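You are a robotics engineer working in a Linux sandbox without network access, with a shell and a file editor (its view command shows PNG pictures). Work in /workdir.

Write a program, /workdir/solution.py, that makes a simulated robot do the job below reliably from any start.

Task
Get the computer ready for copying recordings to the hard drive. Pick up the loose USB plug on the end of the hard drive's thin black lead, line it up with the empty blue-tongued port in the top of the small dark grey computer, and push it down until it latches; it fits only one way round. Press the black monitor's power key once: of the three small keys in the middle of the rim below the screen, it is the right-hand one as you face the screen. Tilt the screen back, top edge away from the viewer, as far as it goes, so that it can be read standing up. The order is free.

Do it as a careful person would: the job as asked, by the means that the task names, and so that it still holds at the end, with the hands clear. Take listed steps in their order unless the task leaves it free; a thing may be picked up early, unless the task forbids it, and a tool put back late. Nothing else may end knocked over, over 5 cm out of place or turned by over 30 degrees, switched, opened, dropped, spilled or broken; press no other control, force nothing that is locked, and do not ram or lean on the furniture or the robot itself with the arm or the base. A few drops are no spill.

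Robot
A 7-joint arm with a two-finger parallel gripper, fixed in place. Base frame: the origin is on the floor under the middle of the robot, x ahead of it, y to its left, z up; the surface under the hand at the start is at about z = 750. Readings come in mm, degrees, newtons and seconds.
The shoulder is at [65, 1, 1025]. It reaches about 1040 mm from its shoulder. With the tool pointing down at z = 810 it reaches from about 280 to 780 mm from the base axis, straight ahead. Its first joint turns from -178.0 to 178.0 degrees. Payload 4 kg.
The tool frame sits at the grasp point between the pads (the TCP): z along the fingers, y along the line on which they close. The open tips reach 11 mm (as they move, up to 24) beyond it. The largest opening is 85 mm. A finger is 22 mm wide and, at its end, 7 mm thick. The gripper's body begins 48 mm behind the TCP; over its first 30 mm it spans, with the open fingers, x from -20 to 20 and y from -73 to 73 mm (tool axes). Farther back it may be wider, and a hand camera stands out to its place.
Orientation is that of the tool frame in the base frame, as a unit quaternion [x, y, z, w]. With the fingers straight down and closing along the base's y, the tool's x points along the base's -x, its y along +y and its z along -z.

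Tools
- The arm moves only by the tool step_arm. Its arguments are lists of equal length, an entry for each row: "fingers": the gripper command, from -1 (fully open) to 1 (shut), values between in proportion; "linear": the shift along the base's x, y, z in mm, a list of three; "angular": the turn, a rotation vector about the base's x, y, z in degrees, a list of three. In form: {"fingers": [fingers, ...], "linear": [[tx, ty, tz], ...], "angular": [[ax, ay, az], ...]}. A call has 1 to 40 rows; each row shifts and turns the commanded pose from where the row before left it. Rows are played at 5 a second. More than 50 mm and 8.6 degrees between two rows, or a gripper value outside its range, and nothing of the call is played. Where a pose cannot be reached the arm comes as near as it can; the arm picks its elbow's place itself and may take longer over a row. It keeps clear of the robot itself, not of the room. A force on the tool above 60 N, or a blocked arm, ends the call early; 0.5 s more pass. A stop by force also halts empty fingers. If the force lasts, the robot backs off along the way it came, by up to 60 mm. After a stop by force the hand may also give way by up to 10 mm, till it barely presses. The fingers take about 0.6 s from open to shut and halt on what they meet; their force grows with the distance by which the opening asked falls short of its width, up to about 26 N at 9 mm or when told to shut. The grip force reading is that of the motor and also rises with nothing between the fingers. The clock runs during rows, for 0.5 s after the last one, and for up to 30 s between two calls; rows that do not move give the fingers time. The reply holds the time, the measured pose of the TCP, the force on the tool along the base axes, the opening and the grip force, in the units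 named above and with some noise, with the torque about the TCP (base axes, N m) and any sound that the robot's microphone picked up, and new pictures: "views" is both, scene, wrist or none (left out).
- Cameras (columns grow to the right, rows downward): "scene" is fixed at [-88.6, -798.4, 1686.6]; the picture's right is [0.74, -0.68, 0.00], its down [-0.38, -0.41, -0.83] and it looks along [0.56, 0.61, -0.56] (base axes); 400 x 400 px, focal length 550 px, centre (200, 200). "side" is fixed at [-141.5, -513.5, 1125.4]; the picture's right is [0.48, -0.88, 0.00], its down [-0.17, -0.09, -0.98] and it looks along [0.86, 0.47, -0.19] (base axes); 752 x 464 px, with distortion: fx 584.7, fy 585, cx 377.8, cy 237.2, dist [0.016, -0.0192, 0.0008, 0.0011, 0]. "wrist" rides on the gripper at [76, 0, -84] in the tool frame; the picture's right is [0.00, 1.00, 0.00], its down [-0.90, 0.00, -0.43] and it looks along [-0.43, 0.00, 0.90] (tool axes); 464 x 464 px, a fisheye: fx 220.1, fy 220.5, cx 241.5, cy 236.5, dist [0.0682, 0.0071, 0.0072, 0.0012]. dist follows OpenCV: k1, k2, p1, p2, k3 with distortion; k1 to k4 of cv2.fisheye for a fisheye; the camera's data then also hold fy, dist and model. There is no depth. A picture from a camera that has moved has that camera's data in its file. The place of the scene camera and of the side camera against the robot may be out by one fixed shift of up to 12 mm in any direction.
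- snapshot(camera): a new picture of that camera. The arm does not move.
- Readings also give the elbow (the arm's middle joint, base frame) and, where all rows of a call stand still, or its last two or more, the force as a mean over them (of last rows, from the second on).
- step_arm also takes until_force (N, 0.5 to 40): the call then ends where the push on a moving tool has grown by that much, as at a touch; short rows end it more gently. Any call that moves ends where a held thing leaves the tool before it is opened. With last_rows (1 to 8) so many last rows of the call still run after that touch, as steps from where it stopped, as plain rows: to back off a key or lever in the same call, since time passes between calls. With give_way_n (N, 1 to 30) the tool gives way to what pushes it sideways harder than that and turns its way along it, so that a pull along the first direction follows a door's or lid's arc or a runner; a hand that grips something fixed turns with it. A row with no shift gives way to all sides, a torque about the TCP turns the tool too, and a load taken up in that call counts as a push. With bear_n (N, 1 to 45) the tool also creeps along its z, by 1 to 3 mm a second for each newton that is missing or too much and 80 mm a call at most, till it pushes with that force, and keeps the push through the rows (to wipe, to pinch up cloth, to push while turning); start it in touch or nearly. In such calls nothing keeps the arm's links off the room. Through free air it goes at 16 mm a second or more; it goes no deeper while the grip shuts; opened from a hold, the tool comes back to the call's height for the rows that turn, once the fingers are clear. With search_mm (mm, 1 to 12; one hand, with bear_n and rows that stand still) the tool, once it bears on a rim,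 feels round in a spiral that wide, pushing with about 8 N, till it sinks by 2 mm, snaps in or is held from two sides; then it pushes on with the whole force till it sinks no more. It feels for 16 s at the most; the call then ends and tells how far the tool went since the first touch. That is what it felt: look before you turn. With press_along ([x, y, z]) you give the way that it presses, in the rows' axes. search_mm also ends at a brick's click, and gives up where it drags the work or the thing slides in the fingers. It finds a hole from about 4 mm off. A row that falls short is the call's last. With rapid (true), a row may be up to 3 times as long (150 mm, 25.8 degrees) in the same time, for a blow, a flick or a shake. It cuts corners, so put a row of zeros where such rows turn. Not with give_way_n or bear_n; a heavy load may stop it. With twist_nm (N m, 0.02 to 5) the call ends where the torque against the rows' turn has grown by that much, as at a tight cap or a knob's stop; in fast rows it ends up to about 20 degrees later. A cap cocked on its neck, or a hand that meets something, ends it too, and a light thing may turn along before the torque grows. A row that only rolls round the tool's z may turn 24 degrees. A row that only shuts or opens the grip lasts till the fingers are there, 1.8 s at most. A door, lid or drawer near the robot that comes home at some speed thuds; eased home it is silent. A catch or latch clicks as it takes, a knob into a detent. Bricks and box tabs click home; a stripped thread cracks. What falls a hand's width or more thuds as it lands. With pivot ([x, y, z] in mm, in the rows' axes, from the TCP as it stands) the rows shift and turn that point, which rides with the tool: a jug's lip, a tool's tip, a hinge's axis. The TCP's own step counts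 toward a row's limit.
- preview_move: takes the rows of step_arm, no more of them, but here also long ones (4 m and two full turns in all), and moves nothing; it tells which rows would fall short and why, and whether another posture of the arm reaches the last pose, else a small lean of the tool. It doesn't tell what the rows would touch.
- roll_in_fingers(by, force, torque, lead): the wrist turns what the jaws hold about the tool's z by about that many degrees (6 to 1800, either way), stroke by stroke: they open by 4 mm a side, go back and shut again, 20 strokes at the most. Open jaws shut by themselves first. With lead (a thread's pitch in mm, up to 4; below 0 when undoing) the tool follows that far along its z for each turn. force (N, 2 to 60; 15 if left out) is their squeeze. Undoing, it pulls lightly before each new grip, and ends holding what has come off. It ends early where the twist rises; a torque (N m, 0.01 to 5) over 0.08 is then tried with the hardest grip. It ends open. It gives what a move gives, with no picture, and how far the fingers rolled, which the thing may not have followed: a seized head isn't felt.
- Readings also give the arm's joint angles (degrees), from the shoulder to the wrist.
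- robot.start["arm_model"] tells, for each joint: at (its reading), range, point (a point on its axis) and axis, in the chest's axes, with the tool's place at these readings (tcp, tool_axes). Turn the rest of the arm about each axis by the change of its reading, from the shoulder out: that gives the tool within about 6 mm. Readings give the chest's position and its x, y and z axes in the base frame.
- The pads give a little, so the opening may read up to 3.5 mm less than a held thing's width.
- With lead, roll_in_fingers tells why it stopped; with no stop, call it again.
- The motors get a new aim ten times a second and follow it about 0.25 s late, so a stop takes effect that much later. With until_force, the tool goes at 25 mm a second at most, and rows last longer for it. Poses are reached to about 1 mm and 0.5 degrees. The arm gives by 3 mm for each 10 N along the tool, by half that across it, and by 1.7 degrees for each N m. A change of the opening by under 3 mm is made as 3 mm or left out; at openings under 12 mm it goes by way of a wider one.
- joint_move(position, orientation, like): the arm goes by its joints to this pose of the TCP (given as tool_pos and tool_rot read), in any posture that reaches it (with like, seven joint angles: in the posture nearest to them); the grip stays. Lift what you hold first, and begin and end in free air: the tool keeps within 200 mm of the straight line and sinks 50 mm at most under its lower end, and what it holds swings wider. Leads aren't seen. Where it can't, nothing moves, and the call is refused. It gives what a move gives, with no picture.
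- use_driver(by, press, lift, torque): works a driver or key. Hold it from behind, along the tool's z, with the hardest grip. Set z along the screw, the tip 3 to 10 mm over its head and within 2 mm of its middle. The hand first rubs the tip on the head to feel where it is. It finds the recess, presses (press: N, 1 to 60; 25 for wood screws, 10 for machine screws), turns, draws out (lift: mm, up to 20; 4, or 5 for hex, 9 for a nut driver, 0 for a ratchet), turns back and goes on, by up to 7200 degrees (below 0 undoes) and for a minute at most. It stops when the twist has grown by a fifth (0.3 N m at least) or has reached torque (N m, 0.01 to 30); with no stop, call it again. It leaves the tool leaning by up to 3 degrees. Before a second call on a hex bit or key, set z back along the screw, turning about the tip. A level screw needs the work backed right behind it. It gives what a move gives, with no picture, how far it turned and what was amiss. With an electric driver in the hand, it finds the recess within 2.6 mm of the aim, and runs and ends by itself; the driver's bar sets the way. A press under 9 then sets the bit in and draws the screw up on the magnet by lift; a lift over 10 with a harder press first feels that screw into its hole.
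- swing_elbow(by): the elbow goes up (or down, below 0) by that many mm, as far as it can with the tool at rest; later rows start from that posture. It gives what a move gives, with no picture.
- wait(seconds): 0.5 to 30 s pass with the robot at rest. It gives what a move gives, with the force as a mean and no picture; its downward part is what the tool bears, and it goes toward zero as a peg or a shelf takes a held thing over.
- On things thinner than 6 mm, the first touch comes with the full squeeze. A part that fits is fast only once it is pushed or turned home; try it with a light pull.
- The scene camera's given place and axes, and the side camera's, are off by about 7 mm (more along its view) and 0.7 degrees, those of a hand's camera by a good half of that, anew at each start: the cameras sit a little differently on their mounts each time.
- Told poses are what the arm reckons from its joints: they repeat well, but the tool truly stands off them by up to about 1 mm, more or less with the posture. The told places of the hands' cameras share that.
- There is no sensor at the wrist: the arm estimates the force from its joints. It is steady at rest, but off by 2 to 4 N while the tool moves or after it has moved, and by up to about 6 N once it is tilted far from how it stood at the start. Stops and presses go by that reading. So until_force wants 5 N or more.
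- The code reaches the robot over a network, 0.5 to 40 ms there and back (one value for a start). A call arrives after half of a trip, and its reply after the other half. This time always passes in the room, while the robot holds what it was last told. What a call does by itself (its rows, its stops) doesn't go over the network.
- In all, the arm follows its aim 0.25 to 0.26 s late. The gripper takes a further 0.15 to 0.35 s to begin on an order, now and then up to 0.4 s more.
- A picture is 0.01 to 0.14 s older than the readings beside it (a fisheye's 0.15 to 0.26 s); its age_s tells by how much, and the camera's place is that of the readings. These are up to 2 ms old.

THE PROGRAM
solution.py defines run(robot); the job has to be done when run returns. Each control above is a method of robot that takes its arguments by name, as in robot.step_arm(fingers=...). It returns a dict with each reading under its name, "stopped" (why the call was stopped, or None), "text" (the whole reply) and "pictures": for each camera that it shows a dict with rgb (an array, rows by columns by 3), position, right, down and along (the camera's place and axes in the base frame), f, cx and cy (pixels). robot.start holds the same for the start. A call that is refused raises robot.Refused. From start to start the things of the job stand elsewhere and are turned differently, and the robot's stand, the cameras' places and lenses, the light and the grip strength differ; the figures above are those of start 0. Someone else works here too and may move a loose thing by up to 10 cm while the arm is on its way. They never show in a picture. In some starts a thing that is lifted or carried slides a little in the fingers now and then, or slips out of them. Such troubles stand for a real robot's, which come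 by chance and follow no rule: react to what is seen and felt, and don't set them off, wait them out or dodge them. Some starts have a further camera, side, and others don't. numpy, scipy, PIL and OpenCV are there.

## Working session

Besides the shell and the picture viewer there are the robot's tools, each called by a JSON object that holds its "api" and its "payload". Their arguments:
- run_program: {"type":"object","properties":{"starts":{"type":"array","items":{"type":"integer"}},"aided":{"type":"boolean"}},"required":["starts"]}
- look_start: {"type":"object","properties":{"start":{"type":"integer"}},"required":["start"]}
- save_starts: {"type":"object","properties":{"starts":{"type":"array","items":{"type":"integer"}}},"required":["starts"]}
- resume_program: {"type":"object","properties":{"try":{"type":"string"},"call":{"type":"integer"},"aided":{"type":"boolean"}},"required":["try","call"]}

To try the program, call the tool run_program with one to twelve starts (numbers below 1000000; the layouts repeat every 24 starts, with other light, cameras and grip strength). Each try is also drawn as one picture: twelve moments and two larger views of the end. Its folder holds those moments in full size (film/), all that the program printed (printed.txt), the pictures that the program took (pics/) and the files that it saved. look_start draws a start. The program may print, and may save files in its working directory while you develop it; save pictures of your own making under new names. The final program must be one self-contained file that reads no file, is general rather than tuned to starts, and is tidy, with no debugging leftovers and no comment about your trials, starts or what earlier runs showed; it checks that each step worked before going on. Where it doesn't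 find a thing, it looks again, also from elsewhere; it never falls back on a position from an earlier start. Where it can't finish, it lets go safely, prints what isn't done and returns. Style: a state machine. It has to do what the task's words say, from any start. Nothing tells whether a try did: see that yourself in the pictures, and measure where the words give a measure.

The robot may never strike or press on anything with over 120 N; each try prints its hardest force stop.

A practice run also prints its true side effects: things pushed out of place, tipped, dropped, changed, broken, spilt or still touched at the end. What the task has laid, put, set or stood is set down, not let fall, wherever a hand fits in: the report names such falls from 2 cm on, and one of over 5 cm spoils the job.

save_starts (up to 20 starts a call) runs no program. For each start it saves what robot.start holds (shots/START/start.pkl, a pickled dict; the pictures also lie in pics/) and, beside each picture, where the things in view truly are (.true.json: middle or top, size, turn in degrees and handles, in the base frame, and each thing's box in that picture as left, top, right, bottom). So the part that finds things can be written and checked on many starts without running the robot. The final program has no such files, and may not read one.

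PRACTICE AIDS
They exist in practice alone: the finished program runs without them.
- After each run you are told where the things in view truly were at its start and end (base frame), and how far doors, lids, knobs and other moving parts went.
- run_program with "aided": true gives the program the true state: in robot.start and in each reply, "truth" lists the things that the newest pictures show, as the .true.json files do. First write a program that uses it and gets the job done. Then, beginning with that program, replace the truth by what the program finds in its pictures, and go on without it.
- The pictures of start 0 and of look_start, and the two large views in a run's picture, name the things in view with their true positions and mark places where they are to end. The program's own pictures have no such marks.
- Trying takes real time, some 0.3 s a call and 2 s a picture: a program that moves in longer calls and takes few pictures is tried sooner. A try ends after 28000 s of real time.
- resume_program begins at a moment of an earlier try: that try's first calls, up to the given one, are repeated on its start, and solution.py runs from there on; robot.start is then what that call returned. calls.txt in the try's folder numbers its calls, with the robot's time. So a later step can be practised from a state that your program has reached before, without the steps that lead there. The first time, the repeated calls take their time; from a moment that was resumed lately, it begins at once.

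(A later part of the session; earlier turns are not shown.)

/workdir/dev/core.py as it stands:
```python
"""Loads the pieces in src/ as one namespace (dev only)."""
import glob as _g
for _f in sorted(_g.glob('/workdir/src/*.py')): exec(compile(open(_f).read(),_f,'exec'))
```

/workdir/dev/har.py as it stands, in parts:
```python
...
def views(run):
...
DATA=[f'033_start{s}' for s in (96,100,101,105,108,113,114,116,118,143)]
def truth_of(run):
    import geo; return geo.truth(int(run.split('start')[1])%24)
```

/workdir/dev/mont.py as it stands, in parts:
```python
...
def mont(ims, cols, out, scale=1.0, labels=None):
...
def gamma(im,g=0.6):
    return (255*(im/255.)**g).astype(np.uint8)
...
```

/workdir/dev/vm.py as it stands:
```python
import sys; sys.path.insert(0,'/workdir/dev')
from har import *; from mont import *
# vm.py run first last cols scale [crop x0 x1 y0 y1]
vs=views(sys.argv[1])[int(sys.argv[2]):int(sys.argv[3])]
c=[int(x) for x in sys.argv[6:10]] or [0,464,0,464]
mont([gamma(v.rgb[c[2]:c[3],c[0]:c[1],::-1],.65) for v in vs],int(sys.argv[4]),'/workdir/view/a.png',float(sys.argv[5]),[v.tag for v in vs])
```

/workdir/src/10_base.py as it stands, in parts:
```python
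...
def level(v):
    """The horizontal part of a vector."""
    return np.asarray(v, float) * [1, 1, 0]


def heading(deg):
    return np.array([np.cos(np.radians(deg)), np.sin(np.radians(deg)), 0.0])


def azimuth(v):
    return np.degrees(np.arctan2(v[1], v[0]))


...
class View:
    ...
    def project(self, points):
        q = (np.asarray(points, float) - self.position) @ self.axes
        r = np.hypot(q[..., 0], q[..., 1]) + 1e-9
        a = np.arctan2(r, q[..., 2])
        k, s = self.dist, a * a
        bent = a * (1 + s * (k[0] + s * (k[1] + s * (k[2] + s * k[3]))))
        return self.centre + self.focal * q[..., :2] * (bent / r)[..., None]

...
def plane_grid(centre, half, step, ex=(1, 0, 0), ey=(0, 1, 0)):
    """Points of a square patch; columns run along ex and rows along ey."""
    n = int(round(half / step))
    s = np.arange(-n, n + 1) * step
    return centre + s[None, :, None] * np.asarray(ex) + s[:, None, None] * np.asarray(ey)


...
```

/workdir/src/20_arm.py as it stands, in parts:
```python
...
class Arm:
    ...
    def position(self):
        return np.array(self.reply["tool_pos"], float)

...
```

```bash
cd /workdir && cat dev/geo.py dev/mont.py dev/exp022.py dev/p1.py && python dev/vm.py 033_start96 0 13 5 0.8
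```

```text
import numpy as np, cv2, json, pickle, glob
from scipy.spatial.transform import Rotation as Rot
class Cam:
    def __init__(s,p):
        s.p=p; s.pos=np.array(p['position'],float)
        R=np.array([p['right'],p['down'],p['along']],float).T
        u,_,vt=np.linalg.svd(R); s.R=u@vt
        s.fx=p['f']; s.fy=p.get('fy',p['f']); s.cx=p['cx']; s.cy=p['cy']
        s.dist=np.array(p.get('dist',[0,0,0,0,0]),float); s.model=p.get('model','pin'); s.rgb=p.get('rgb')
    def proj(s,P):
        Q=(np.asarray(P,float)-s.pos)@s.R
        x,y,z=Q[...,0],Q[...,1],Q[...,2]
        if s.model=='fisheye':
            r=np.hypot(x,y)+1e-12; th=np.arctan2(r,z); k=s.dist; t2=th*th
            d=th*(1+t2*(k[0]+t2*(k[1]+t2*(k[2]+t2*k[3]))))
            a,b=x/r*d,y/r*d
        else:
            a,b=x/z,y/z; k=s.dist; r2=a*a+b*b
            m=1+r2*(k[0]+r2*(k[1]+r2*k[4]))
            a,b=a*m+2*k[2]*a*b+k[3]*(r2+2*a*a), b*m+k[2]*(r2+2*b*b)+2*k[3]*a*b
        return np.stack([s.cx+s.fx*a,s.cy+s.fy*b],-1)
    def ray(s,uv):
        uv=np.asarray(uv,float); a=(uv[...,0]-s.cx)/s.fx; b=(uv[...,1]-s.cy)/s.fy; k=s.dist
        if s.model=='fisheye':
            d=np.hypot(a,b)+1e-12; th=d.copy()
            for _ in range(12):
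                t2=th*th; th=th-(th*(1+t2*(k[0]+t2*(k[1]+t2*(k[2]+t2*k[3]))))-d)/(1+t2*(3*k[0]+t2*(5*k[1]+t2*(7*k[2]+9*t2*k[3]))))
            v=np.stack([a/d*np.sin(th),b/d*np.sin(th),np.cos(th)],-1)
        else:
            x,y=a,b
            for _ in range(8):
                r2=x*x+y*y; m=1+r2*(k[0]+r2*(k[1]+r2*k[4]))
                x,y=(a-2*k[2]*x*y-k[3]*(r2+2*x*x))/m,(b-k[2]*(r2+2*y*y)-2*k[3]*x*y)/m
            v=np.stack([x,y,np.ones_like(x)],-1); v/=np.linalg.norm(v,axis=-1,keepdims=True)
        return v@s.R.T
    def hit(s,uv,p0,n):
        r=s.ray(uv); n=np.asarray(n,float); t=((np.asarray(p0,float)-s.pos)@n)/(r@n)
        return s.pos+r*t[...,None]
    def ortho(s,o,ex,ey,w,h,res,interp=cv2.INTER_CUBIC):
        u=(np.arange(int(w/res))+0.5)*res-w/2; v=(np.arange(int(h/res))+0.5)*res-h/2
        P=np.asarray(o,float)+u[None,:,None]*np.asarray(ex,float)+v[:,None,None]*np.asarray(ey,float)
        m=s.proj(P).astype(np.float32)
        return cv2.remap(s.rgb,m[...,0],m[...,1],interp)
def loadpic(path):
    p=json.load(open(path.replace('.png','.json'))); p['rgb']=cv2.imread(path)[...,::-1].copy(); return Cam(p)
def start(s): return pickle.load(open(f'/workdir/shots/{s}/start.pkl','rb'))
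def truth(s):
    th={}
    for f in glob.glob(f'/workdir/shots/{s}/pics/*.true.json'):
        for t in json.load(open(f))['things']: th[t['name']]=t
    return th
import sys, cv2, numpy as np
def mont(ims, cols, out, scale=1.0, labels=None):
    ims=[cv2.resize(i,None,fx=scale,fy=scale,interpolation=cv2.INTER_CUBIC if scale>1 else cv2.INTER_AREA) for i in ims]
    h=max(i.shape[0] for i in ims); w=max(i.shape[1] for i in ims)
    rows=(len(ims)+cols-1)//cols
    M=np.zeros((rows*h,cols*w,3),np.uint8)
    for k,i in enumerate(ims):
        if i.ndim==2: i=cv2.cvtColor(i,cv2.COLOR_GRAY2BGR)
        i=i.copy()
        if labels: cv2.putText(i,str(labels[k]),(3,14),0,0.5,(0,255,255),1)
        M[k//cols*h:k//cols*h+i.shape[0],k%cols*w:k%cols*w+i.shape[1]]=i
    cv2.imwrite(out,M)
def gamma(im,g=0.6):
    return (255*(im/255.)**g).astype(np.uint8)
if __name__=='__main__':
    for cam in ['scene','wrist','side']:
        for j in range(2):
            ss=range(12*j,12*j+12)
            mont([cv2.imread(f'shots/{s}/pics/000_{cam}.png') for s in ss],4 if cam!='side' else 3,f'view/{cam}{j}.png',1.0 if cam!='side' else 0.8,list(ss))
import sys; sys.path.insert(0,'/workdir/dev')
from har import *
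from core import *
DOWN=[0,0,-1]
def run(robot):
    robot=Spy(robot); a=Arm(robot); T=robot.T
    def tr(): LOG('    TRUTH',T['hard drive plug']['centre'],T['hard drive plug']['foot_top_z'],T.get('external hard drive',{}).get('centre'),(a.axes.T@(T['hard drive plug']['centre']-a.position)).round(1))
    def look(tag): v=keep(a.look(),tag,robot); tr(); return v
    def find(vs,c):
        s,m,y=best_plug(vs,c,40,1.0,np.arange(0,360,10),True); s,m,y=best_plug(vs,m,3,.5,y+np.arange(-10,11,2),True); LOG('    FIND',round(s,2),m.round(1),y)
        return level(m),y
    import geo
    pl=np.array(T['hard drive plug']['centre']); cc=T['small computer']; c=np.array(cc['centre'])
    ex=heading(cc['yaw']); ey=heading(cc['yaw']+90); port=c+65*UP-27.2*ex-69.5*ey
    h=max([-ex,ey],key=lambda v:v@port); flat=h@ey>.5
    p=a.position; p[2]=1240; a.go(p); a.mount=calibrate(a.picture()); pickle.dump(a.mount,open('mount.pkl','wb'))
    t=heading(185); R=leaning(5,28)
    a.planner.obstacles={'m':Box([646,-328,932],30.7,[40,446,366]),'c':Box(c,cc['yaw'],[170,220,130])}
    a.travel(np.array([380,0,1240.]),leaning(0,0))
    ha=azimuth(h); Rv=leaning(ha,60)
    a.travel(port+100*UP-80*h,Rv); look('port1'); a.go(port+45*UP-20*h,Rv); look('port2'); a.go(port+100*UP-80*h,Rv)
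    a.travel(np.array([400,-60,950.]),leaning(5,28)); a.grip(35,1)
    G=level(pl)+4*t+751.2*UP-R@[-11,0,24.5]
    a.travel(G-50*R[:,2],R); find([look('first')],pl)
    a.go(G,R,10); a.grip(0); look('held')
    a.go(G+50*UP,R,8)
    S=np.array([420,140,0.]); y2=130; t2=heading(y2); R2=leaning(y2+180,28)
    a.go(S+830*UP,R2,25); look('carried')
    a.go(S+(G[2]+12)*UP,R2,15); a.move(S+(G[2]+.5)*UP,R2,3,until_force=6); a.grip(30)
    a.go(a.position-50*R2[:,2],None,10); m,y=find([look('released')],S)
    t=heading(y); R=frame(-UP,-t); a.travel(m+835*UP+76*t,R); a.grip(16.3 if flat else 35)
    m,y=find([look('above')],m); t=heading(y); L=heading(y+90)
    if flat:
        b=90; g=16.3; R=frame(-np.cos(np.radians(30))*UP+.5*L,-t)
        P0=m-6*t+3.5*L+750*UP
        def P(th): return P0+15.8*(np.cos(np.radians(108-th))*L+np.sin(np.radians(108-th))*UP)-R@[0,g/2,24.4]
        a.go(P(0)+20*UP,R); a.go(P(0)+1*UP,R,6); a.hold(5,bear_n=8,press_along=DOWN)
        d=np.diff([P(th) for th in np.linspace(0,56,22)],axis=0)
        a.rows(d,0*d,bear_n=8,press_along=DOWN); a.grip(0)
        cc_=a.position+a.axes@[0,0,24.4]
        a.go(level(cc_)+(757+24.4)*UP,frame(-UP,-t)); a.hold(8,bear_n=18,press_along=DOWN); look('flat')
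        TIP=np.array([-28,0,a.position[2]-754])
    else:
        b=68; z=np.cos(np.radians(b))*t-np.sin(np.radians(b))*UP; R=frame(z,-UP)
        tip=m+PLUG_MIDDLE*t; G=tip-(14+22*np.sin(np.radians(b)))*t+751.2*UP-R@[11,0,24.5]
        a.go(G-30*z,R); a.go(G,R,8); a.grip(0); look('regrasp')
        TIP=a.axes.T@(tip+757.5*UP-a.position)
    LOG('TIP',TIP)
    a.go(a.position+80*UP,None,15); look('lifted')
    az=azimuth(port-[60,0,0]); Ri=leaning(ha,b)
    a.travel(np.array([60,0,900])+430*heading(az),leaning(az,0),60)
    a.go(np.array([60,0,960])+600*heading(az),leaning(az,b),20); look('pitched')
    a.go(port+25*UP-Ri@TIP,Ri,20); look('over'); robot.snapshot(camera='side')
    a.go(port+6*UP-Ri@TIP,Ri,10); look('near')
    a.move(port-12*UP-Ri@TIP,Ri,1,until_force=8); look('touch')
    a.hold(10,bear_n=20,search_mm=4,press_along=DOWN); look('searched'); robot.snapshot(camera='side'); LOG('tip',a.position+a.axes@TIP-port)
    a.grip(35); look('open'); a.go(a.position-60*a.axes[:,2],None,10); look('back'); a.go(a.position+60*UP-60*h,None,20); look('away')
import sys; sys.path.insert(0,'/workdir/dev')
from har import *; from core import *; from mont import *; import geo
ims=[];lab=[]
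for run,s,tags in (('022_start3',3,('port1','port2')),('022_start10',10,('port1','port2','over')),('027_start3',3,('over','near','touch'))):
    cc=geo.truth(s)['small computer']; c=np.array(cc['centre']); ex=heading(cc['yaw']); ey=heading(cc['yaw']+90); port=c+65*UP-25*ex-69.5*ey
    for v in views(run):
        if v.tag in tags:
            g=plane_grid(port,18,0.1,ex,-ey); uv=v.project(g).astype(np.float32)
            im=gamma(cv2.remap(v.rgb,uv[...,0],uv[...,1],cv2.INTER_CUBIC)[...,::-1],.6).copy()
            cv2.rectangle(im,(120,157),(240,203),(0,255,0),1); ims.append(im); lab.append(f'{s} {v.tag} {v.pixel_size(port):.2f}')
mont(ims,4,'view/a.png',1,lab)
```

View /workdir/view/a.png

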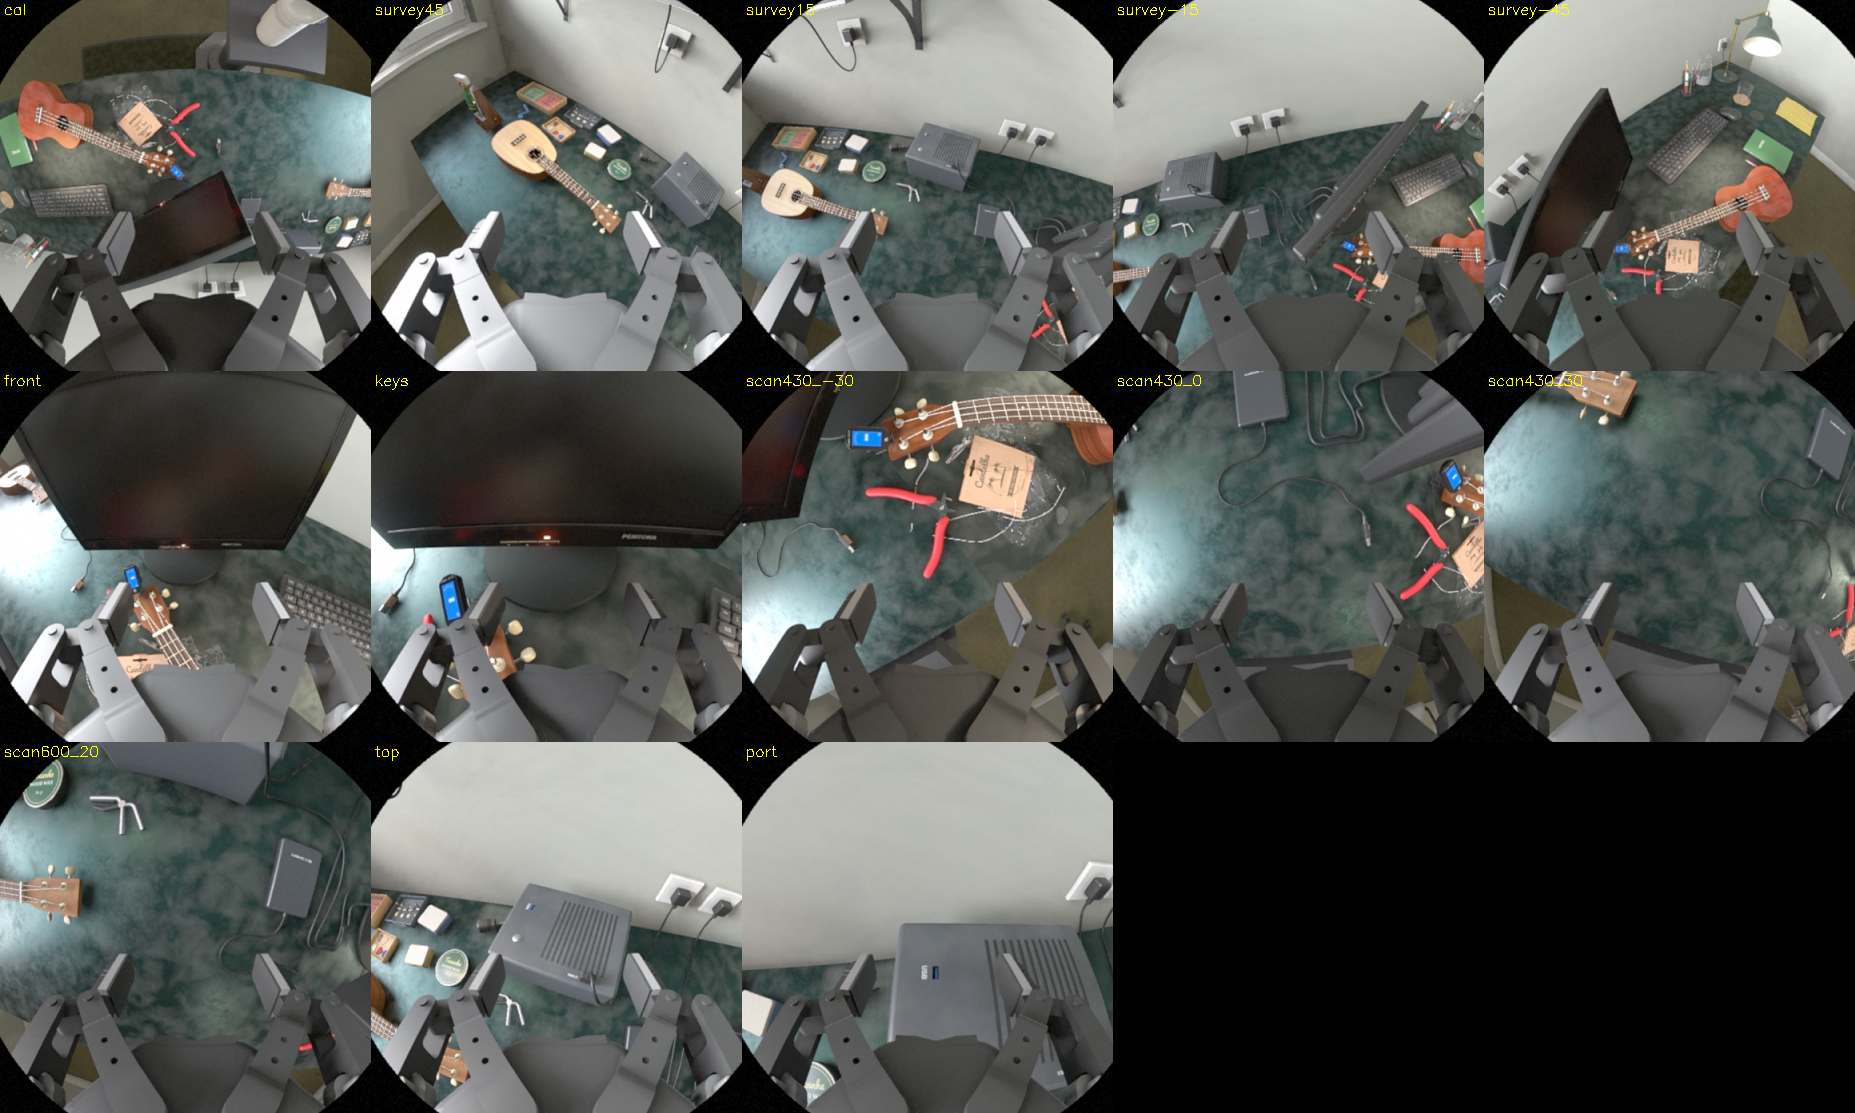

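```bash
cd /workdir && cat > dev/t8.py <<'E'
import sys; sys.path.insert(0,'/workdir/dev')
from har import *; from core import *; from mont import *
ims=[];lab=[]
for run in DATA:
    ms=truth_of(run)['monitor screen']; na=azimuth(np.cross(UP,ms['axis'])); n=heading(na); r=heading(na-90); mc=np.array(ms['centre'])
    key=level(mc)-4*n+820*UP
    row=[]
    for v in views(run):
        if v.tag in ('front','keys'):
            g=plane_grid(key,50,.2,r,-UP)[150:350]
            ims.append(gamma(cv2.remap(v.rgb,*v.project(g).astype(np.float32).transpose(2,0,1),cv2.INTER_CUBIC)[...,::-1],.6)); lab.append(run[9:]+v.tag)
print(truth_of(DATA[0])['monitor screen'],truth_of(DATA[0]).keys())
mont(ims,4,'view/a.png',.9,lab)
E
python dev/t8.py
```

```text
{'name': 'monitor screen', 'centre': [636.0, -334.0, 962.0], 'moves': 'turns', 'axis': [0.51, -0.86, 0.0], 'pivot': [660.0, -320.0, 920.0], 'now': 0.0, 'shut_open': [-15.0, 4.0], 'box': [196, 190, 400, 355]} dict_keys(['hard drive plug', 'small computer', 'monitor power key', 'monitor screen'])
```

View /workdir/view/a.png

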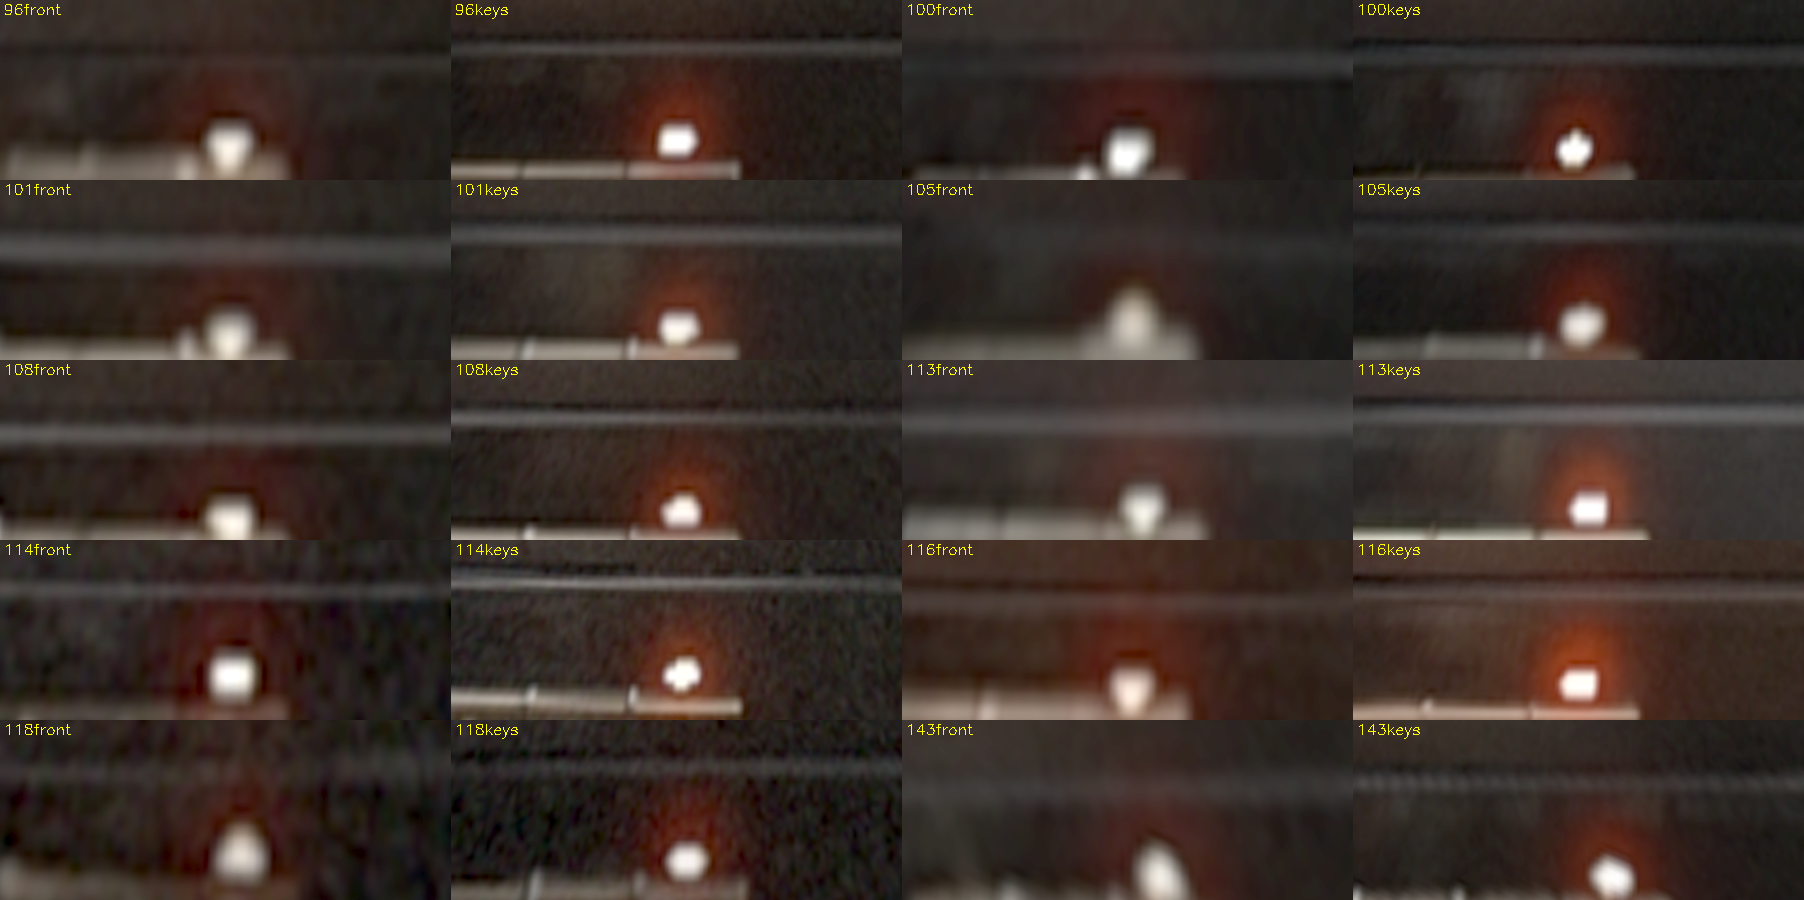

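```bash
cd /workdir && cat > dev/t9.py <<'E'
import sys; sys.path.insert(0,'/workdir/dev')
from har import *; from core import *; from mont import *
for run in DATA:
    T=truth_of(run); ms=T['monitor screen']; na=azimuth(np.cross(UP,ms['axis'])); n=heading(na); r=heading(na-90); mc=np.array(ms['centre'])
    k=T['monitor power key']
    if run==DATA[0]: print(k, T['small computer'],T['hard drive plug'])
    vs=[v for v in views(run) if v.tag in('front','keys')]
    print(run,vs[0].T['monitor screen']['centre'],vs[0].T['monitor screen']['now'],mc,k['centre'],[((np.array(k['centre'])-mc)@a).round(1) for a in (n,r,UP)], vs[1].position.round(), vs[0].position.round())
E
python dev/t9.py; ls runs/029_start0; head -c 1500 runs/029_start0/log.txt
```

```text
{'name': 'monitor power key', 'centre': [621.0, -348.0, 820.0], 'moves': 'slides', 'axis': [0.86, 0.51, 0.0], 'now': -0.0, 'shut_open': [0.0, 1.0]} {'name': 'small computer', 'centre': [878.0, 175.0, 815.0], 'size': [170.0, 220.0, 130.0], 'yaw': 172.0, 'tilt': 0, 'foot_top_z': [750.0, 880.0], 'box': [169, 150, 259, 220]} {'name': 'hard drive plug', 'centre': [442.0, -159.0, 757.0], 'size': [15.0, 8.0, 46.0], 'yaw': 33.0, 'tilt': 90, 'foot_top_z': [750.0, 765.0], 'box': [169, 338, 185, 353]}
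033_start96 [636.0, -334.0, 962.0] 0.0 [ 636. -334.  962.] [621.0, -348.0, 820.0] [np.float64(-20.0), np.float64(4.4), np.float64(-142.0)] [ 529. -422.  956.] [ 440. -473. 1093.]
calls.txt
film
film.png
log.txt
mount.pkl
pics
printed.txt
solution.py
views.pkl
1 step_ 0.9 [375.6, -24.4, 1240.2] F [0.6, -0.8, -1.0] o 85.2 0.1 q [110, -25, 72, 70, 27, 116, 152]   
2 step_ 2.1 [375.6, -24.4, 1239.9] F [0.4, -0.6, -0.7] o 85.2 0.1 q [110, -25, 72, 70, 27, 116, 152]   PIC
3 joint 5.5 [330.3, -19.2, 1288.9] F [0.2, -0.6, -1.8] o 85.2 0.0 q [74, -16, 48, 69, 18, 114, 101]   
4 joint 8.7 [337.2, 7.8, 1283.5] F [-0.6, 0.1, 0.8] o 85.2 0.0 q [37, -6, 24, 68, 9, 112, 51]   
5 joint 11.9 [380.3, 0.5, 1239.6] F [-0.3, 1.4, 0.5] o 85.2 0.1 q [2, 3, 3, 68, 0, 109, 0]   
6 joint 15.2 [591.0, -323.9, 1267.3] F [2.5, -2.0, 0.5] o 85.2 0.1 q [-15, 15, 5, 67, 29, 60, -14]   
7 joint 18.3 [674.0, -527.5, 1330.7] F [0.2, -0.1, -0.1] o 85.2 0.0 q [-36, 27, 2, 67, 61, 10, -29]   
8 joint 21.6 [668.7, -551.8, 1191.8] F [0.1, -0.7, -1.0] o 85.2 0.1 q [-55, 39, 2, 66, 92, -40, -44]   
9 joint 24.7 [448.2, -450.4, 990.0] F [-0.8, 0.1, -0.4] o 85.2 0.1 q [-75, 51, 0, 66, 124, -89, -59]   
10 step_ 25.8 [448.6, -450.4, 990.1] F [-0.9, 0.2, -0.5] o 85.2 0.1 q [-75, 51, 0, 66, 124, -89, -59]   PIC
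    TRUTH {'name': 'monitor screen', 'centre': [636.0, -334.0, 962.0], 'moves': 'turns', 'axis': [0.51, -0.86, 0.0], 'pivot': [660.0, -320.0, 920.0], 'now': 0.0, 'shut_open': [-15.0, 4.0]} {'name': 'monitor power key', 'centre': [621.0, -348.0, 820.0], 'moves': 'slides', 'axis': [0.86, 0.51, 0.0], 'now': -0.0, 'shut_open': [0.0, 1.0]}
11 step_ 27.5 [538.6, -396.9, 852.4] F [0.1, 1.1, -0.1] o 85.2 0.1 q [-67, 61, -3, 74, 118, -72, -48]   
12 step_ 28.6 [538.6, -397.0, 85Traceback (most recent call last):
  File "/workdir/dev/t9.py", line 5, in <module>
    k=T['monitor power key']
      ~^^^^^^^^^^^^^^^^^^^^^
KeyError: 'monitor power key'
```

```bash
cd /workdir && cat runs/029_start0/solution.py; cut -c1-170 runs/029_start0/log.txt | grep -v TRUTH | tail -32; grep TRUTH runs/029_start0/log.txt | sed 's/.*now.: \([-0-9.]*\), .shut_open.: \[-15.*now.: \([-0-9.]*\).*/\1 \2/' | tr '\n' ';'
```

```text
import sys; sys.path.insert(0,'/workdir/dev')
from har import *
from core import *
DOWN=[0,0,-1]
def run(robot):
    robot=Spy(robot); a=Arm(robot); T=robot.T
    def tr(): LOG('    TRUTH',{k:v for k,v in T['monitor screen'].items() if k!='box'},{k:v for k,v in T['monitor power key'].items() if k!='box'})
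    def look(tag): v=keep(a.look(),tag,robot); tr(); return v
    p=a.position; p[2]=1240; a.go(p); a.mount=calibrate(a.picture()); pickle.dump(a.mount,open('mount.pkl','wb'))
    a.planner.obstacles={'m':Box([646,-328,932],30.7,[40,446,366])}
    a.travel(np.array([380,0,1240.]),leaning(0,0))
    na=30.7; n=heading(na); r=heading(na-90); key=np.array([621,-348,820.]); R=leaning(na,60); E=np.array([11,0,24.5])
    a.travel(key-200*n+170*UP,R); look('far')
    a.go(key-70*n+30*UP-R@E,R); look('mid'); a.grip(0)
    a.go(key-15*n+2*r-R@E,R,15); look('near')
    a.rows([.6*n]*35+[-4*n]*3,[[0,0,0]]*38,until_force=6,last_rows=3); LOG('E',(a.position+R@E-key)@n); look('pressed'); robot.snapshot(camera='side')
    a.go(key-70*n+30*UP-R@E,R); a.grip(85); look('after')
    a.go(key-200*n+170*UP,R); look('far2')
    top=np.array([636,-334,1100.]); R=leaning(na,60); a.grip(0)
    a.go(top-100*n-R@E,R); look('top far'); a.go(top-20*n-R@E,R); look('top near')
    for k in range(20):
        a.rows([1.5*n]*3+[[0,0,0]]*2,[[0,0,0]]*5,views='wrist'); f=np.array(a.reply['contact_force']); t=T['monitor screen']
        LOG('PUSH',round((a.position+a.axes@E-top)@n,1),round(f@n,1),round(f[2],1),{k:v for k,v in t.items() if k not in('box','name','size')})
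        if f@n<-22: break
    a.go(a.position-60*n); look('tilted'); robot.snapshot(camera='side')
PUSH 1.4 -8.4 1.2 {'centre': [640.0, -332.0, 964.0], 'moves': 'turns', 'axis': [0.51, -0.86, 0.0], 'pivot': [661.0, -319.0, 920.0], 'now': -5.1, 'shut_open': [-15.0, 4.0]
35 step_ 67.8 [618.8, -345.2, 1106.1] F [-7.6, -5.0, 2.4] o 0.0 16.1 q [-57, 42, -2, 63, 120, -79, -79]   PIC
PUSH 6.2 -9.1 2.4 {'centre': [641.0, -331.0, 965.0], 'moves': 'turns', 'axis': [0.51, -0.86, 0.0], 'pivot': [661.0, -319.0, 920.0], 'now': -6.5, 'shut_open': [-15.0, 4.0]
36 step_ 69.3 [622.9, -342.9, 1106.5] F [-6.0, -4.8, 3.5] o 0.0 15.9 q [-56, 42, -2, 63, 119, -78, -79]   PIC
PUSH 10.9 -7.6 3.5 {'centre': [642.0, -330.0, 966.0], 'moves': 'turns', 'axis': [0.51, -0.86, 0.0], 'pivot': [661.0, -319.0, 920.0], 'now': -8.0, 'shut_open': [-15.0, 4.0
37 step_ 70.8 [627.0, -340.3, 1106.9] F [-6.2, -5.2, 3.7] o 0.0 16.2 q [-56, 42, -2, 63, 119, -78, -80]   PIC
PUSH 15.8 -8.0 3.7 {'centre': [644.0, -330.0, 966.0], 'moves': 'turns', 'axis': [0.51, -0.86, 0.0], 'pivot': [661.0, -319.0, 920.0], 'now': -9.4, 'shut_open': [-15.0, 4.0
38 step_ 72.3 [631.1, -337.8, 1107.5] F [-7.4, -5.2, 5.4] o 0.0 15.7 q [-55, 42, -2, 63, 119, -78, -80]   PIC
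PUSH 20.6 -9.0 5.4 {'centre': [645.0, -329.0, 967.0], 'moves': 'turns', 'axis': [0.51, -0.86, 0.0], 'pivot': [662.0, -319.0, 920.0], 'now': -10.8, 'shut_open': [-15.0, 4.
39 step_ 73.8 [635.4, -335.5, 1107.4] F [-7.2, -4.0, 4.3] o 0.0 16.2 q [-55, 42, -2, 63, 119, -77, -80]   PIC
PUSH 25.4 -8.2 4.3 {'centre': [646.0, -329.0, 967.0], 'moves': 'turns', 'axis': [0.51, -0.86, 0.0], 'pivot': [662.0, -319.0, 920.0], 'now': -12.3, 'shut_open': [-15.0, 4.
40 step_ 75.4 [639.5, -332.9, 1107.3] F [-7.0, -4.1, 2.8] o 0.0 15.9 q [-54, 42, -2, 63, 119, -77, -80]   PIC
PUSH 30.3 -8.1 2.8 {'centre': [647.0, -328.0, 968.0], 'moves': 'turns', 'axis': [0.51, -0.86, 0.0], 'pivot': [662.0, -319.0, 920.0], 'now': -13.8, 'shut_open': [-15.0, 4.
41 step_ 76.9 [643.0, -330.4, 1107.3] F [-7.8, -5.0, 2.9] o 0.0 16.0 q [-54, 42, -2, 63, 119, -77, -80]   PIC
PUSH 34.6 -9.3 2.9 {'centre': [648.0, -327.0, 968.0], 'moves': 'turns', 'axis': [0.51, -0.86, 0.0], 'pivot': [662.0, -319.0, 920.0], 'now': -15.0, 'shut_open': [-15.0, 4.
42 step_ 78.4 [644.7, -328.9, 1107.9] F [-11.8, -4.8, 3.1] o 0.0 16.3 q [-54, 42, -2, 63, 119, -77, -81]   PIC
PUSH 36.8 -12.6 3.1 {'centre': [649.0, -326.0, 968.0], 'moves': 'turns', 'axis': [0.5, -0.86, 0.0], 'pivot': [663.0, -318.0, 920.0], 'now': -15.0, 'shut_open': [-15.0, 4.
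43 step_ 79.9 [648.5, -326.1, 1108.9] F [-12.1, -4.4, 5.3] o 0.0 16.1 q [-53, 42, -2, 62, 119, -76, -81]   PIC
PUSH 41.5 -12.7 5.3 {'centre': [651.0, -323.0, 970.0], 'moves': 'turns', 'axis': [0.49, -0.87, 0.0], 'pivot': [664.0, -316.0, 922.0], 'now': -15.0, 'shut_open': [-15.0, 4
44 step_ 81.4 [652.6, -323.4, 1109.4] F [-12.6, -4.6, 7.0] o 0.0 16.1 q [-54, 42, -3, 62, 120, -75, -81]   PIC
PUSH 46.4 -13.2 7.0 {'centre': [654.0, -321.0, 971.0], 'moves': 'turns', 'axis': [0.49, -0.87, 0.0], 'pivot': [666.0, -314.0, 923.0], 'now': -15.0, 'shut_open': [-15.0, 4
45 step_ 83.0 [656.6, -321.3, 1110.3] F [-12.6, -4.0, 8.7] o 0.0 19.4 q [-53, 42, -3, 62, 120, -75, -82]   PIC
PUSH 50.9 -12.9 8.7 {'centre': [656.0, -319.0, 972.0], 'moves': 'turns', 'axis': [0.48, -0.88, 0.0], 'pivot': [668.0, -313.0, 924.0], 'now': -15.0, 'shut_open': [-15.0, 4
46 step_ 84.5 [660.7, -318.0, 1111.3] F [-12.1, -2.6, 9.1] o 0.0 19.3 q [-53, 42, -3, 62, 119, -75, -82]   PIC
PUSH 56.2 -11.7 9.1 {'centre': [659.0, -317.0, 974.0], 'moves': 'turns', 'axis': [0.47, -0.88, 0.0], 'pivot': [670.0, -311.0, 925.0], 'now': -15.0, 'shut_open': [-15.0, 4
47 step_ 86.0 [665.4, -316.0, 1112.4] F [-11.7, -1.7, 9.2] o 0.0 19.5 q [-52, 42, -3, 62, 119, -74, -82]   PIC
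PUSH 61.2 -10.9 9.2 {'centre': [661.0, -315.0, 975.0], 'moves': 'turns', 'axis': [0.46, -0.89, 0.0], 'pivot': [673.0, -309.0, 926.0], 'now': -15.0, 'shut_open': [-15.0, 4
48 step_ 87.5 [668.8, -312.9, 1112.7] F [-11.8, -2.1, 10.4] o 0.0 19.2 q [-52, 42, -3, 62, 119, -74, -82]   PIC
PUSH 65.7 -11.2 10.4 {'centre': [664.0, -312.0, 976.0], 'moves': 'turns', 'axis': [0.46, -0.89, 0.0], 'pivot': [675.0, -307.0, 927.0], 'now': -15.0, 'shut_open': [-15.0, 
49 step_ 88.6 [622.4, -339.3, 1105.7] F [0.3, -0.3, -0.7] o 0.0 19.3 q [-56, 41, -2, 64, 120, -78, -79]   
50 step_ 89.3 [617.1, -343.7, 1111.7] F [0.2, -1.5, -0.4] o 0.0 19.4 q [-57, 41, -2, 63, 120, -80, -80]   
51 step_ 90.4 [617.3, -343.7, 1112.2] F [0.3, -1.1, -0.4] o 0.0 19.6 q [-57, 41, -2, 63, 120, -80, -80]   PIC
0.0 -0.0;0.0 -0.0;0.0 -0.0;1.0 -0.0;1.0 -0.0;1.0 -0.0;1.0 -0.0;1.0 -0.0;-14.7 -0.0;
```

```bash
cd /workdir && cat > dev/t8.py <<'E'
import sys; sys.path.insert(0,'/workdir/dev')
from har import *; from core import *; from mont import *
ims=[];lab=[]
for run in DATA[0],DATA[6]:
    ms=truth_of(run)['monitor screen']; na=azimuth(np.cross(UP,ms['axis'])); n=heading(na); r=heading(na-90); mc=np.array(ms['centre'])
    for v in views(run):
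        if v.tag in ('front','survey-45'):
            g=plane_grid(mc-17*n,260,.6,r,-UP)[100:-100]
            ims.append(gamma(cv2.remap(v.rgb,*v.project(g).astype(np.float32).transpose(2,0,1),cv2.INTER_CUBIC)[...,::-1],.5)); lab.append(run[9:]+v.tag)
            for x in (-223,0,223):
                for z in (-153,153): cv2.circle(ims[-1],(int((260+x)/.6),int((260+z)/.6)-100),3,(0,255,0),-1)
mont(ims,2,'view/a.png',1,lab)
E
python dev/t8.py
```

```text
(no output)
```

View /workdir/view/a.png

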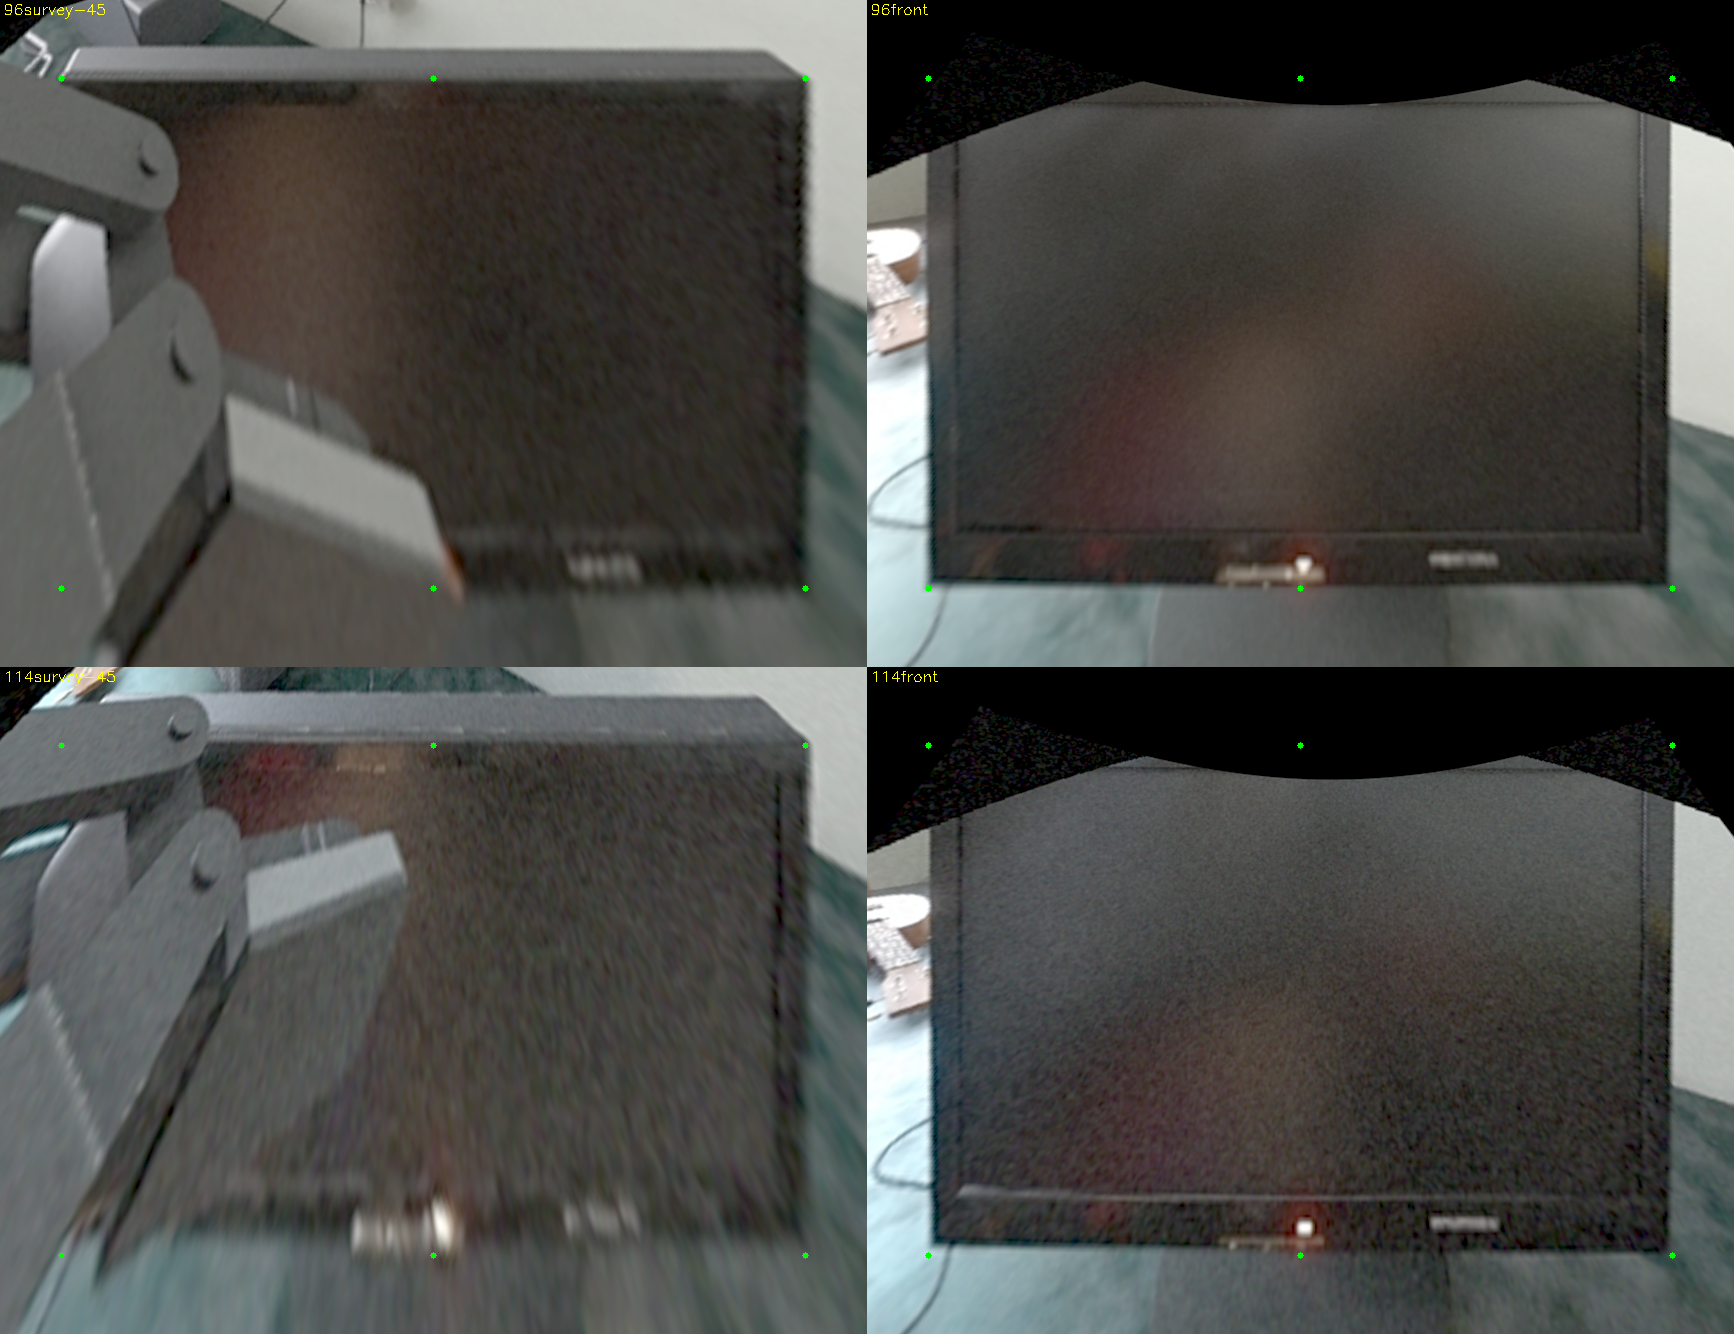

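```bash
cd /workdir
cat > dev/t8.py <<'E'
import sys; sys.path.insert(0,'/workdir/dev')
from har import *; from core import *; from mont import *
ims=[];lab=[]
def orth(v,g): return gamma(cv2.remap(v.rgb,*v.project(g).astype(np.float32).transpose(2,0,1),cv2.INTER_CUBIC)[...,::-1],.6)
for run in DATA[0],DATA[5],DATA[6]:
    ms=truth_of(run)['monitor screen']; na=azimuth(np.cross(UP,ms['axis'])); n=heading(na); r=heading(na-90); mc=np.array(ms['centre'])
    for v in views(run):
        if v.tag in ('survey-15','survey-45'):
            g=plane_grid(level(mc)+1115*UP,260,.6,r,-n)[333:-333]
            ims.append(orth(v,g)); lab.append(run[9:]+v.tag)
            for x in (-223,0,223):
                for z in (-17,17): cv2.circle(ims[-1],(int((260+x)/.6),int((260+z)/.6)-333),2,(0,255,0),-1)
mont(ims,2,'view/a.png',1,lab)
ims=[];lab=[]
for run in DATA:
    cc=truth_of(run)['small computer']; c=np.array(cc['centre']); ex=heading(cc['yaw']); ey=heading(cc['yaw']+90)
    for v in views(run):
        if v.tag in ('top',):
            g=plane_grid(c+65*UP,130,.7,ex,-ey)
            ims.append(orth(v,g)); lab.append(run[9:]+v.tag)
            for x in (-85,85):
                for z in (-110,110): cv2.circle(ims[-1],(int((130+x)/.7),int((130+z)/.7)),2,(0,255,0),-1)
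mont(ims,5,'view/b.png',1,lab)
E
python dev/t8.py
```

```text
(no output)
```

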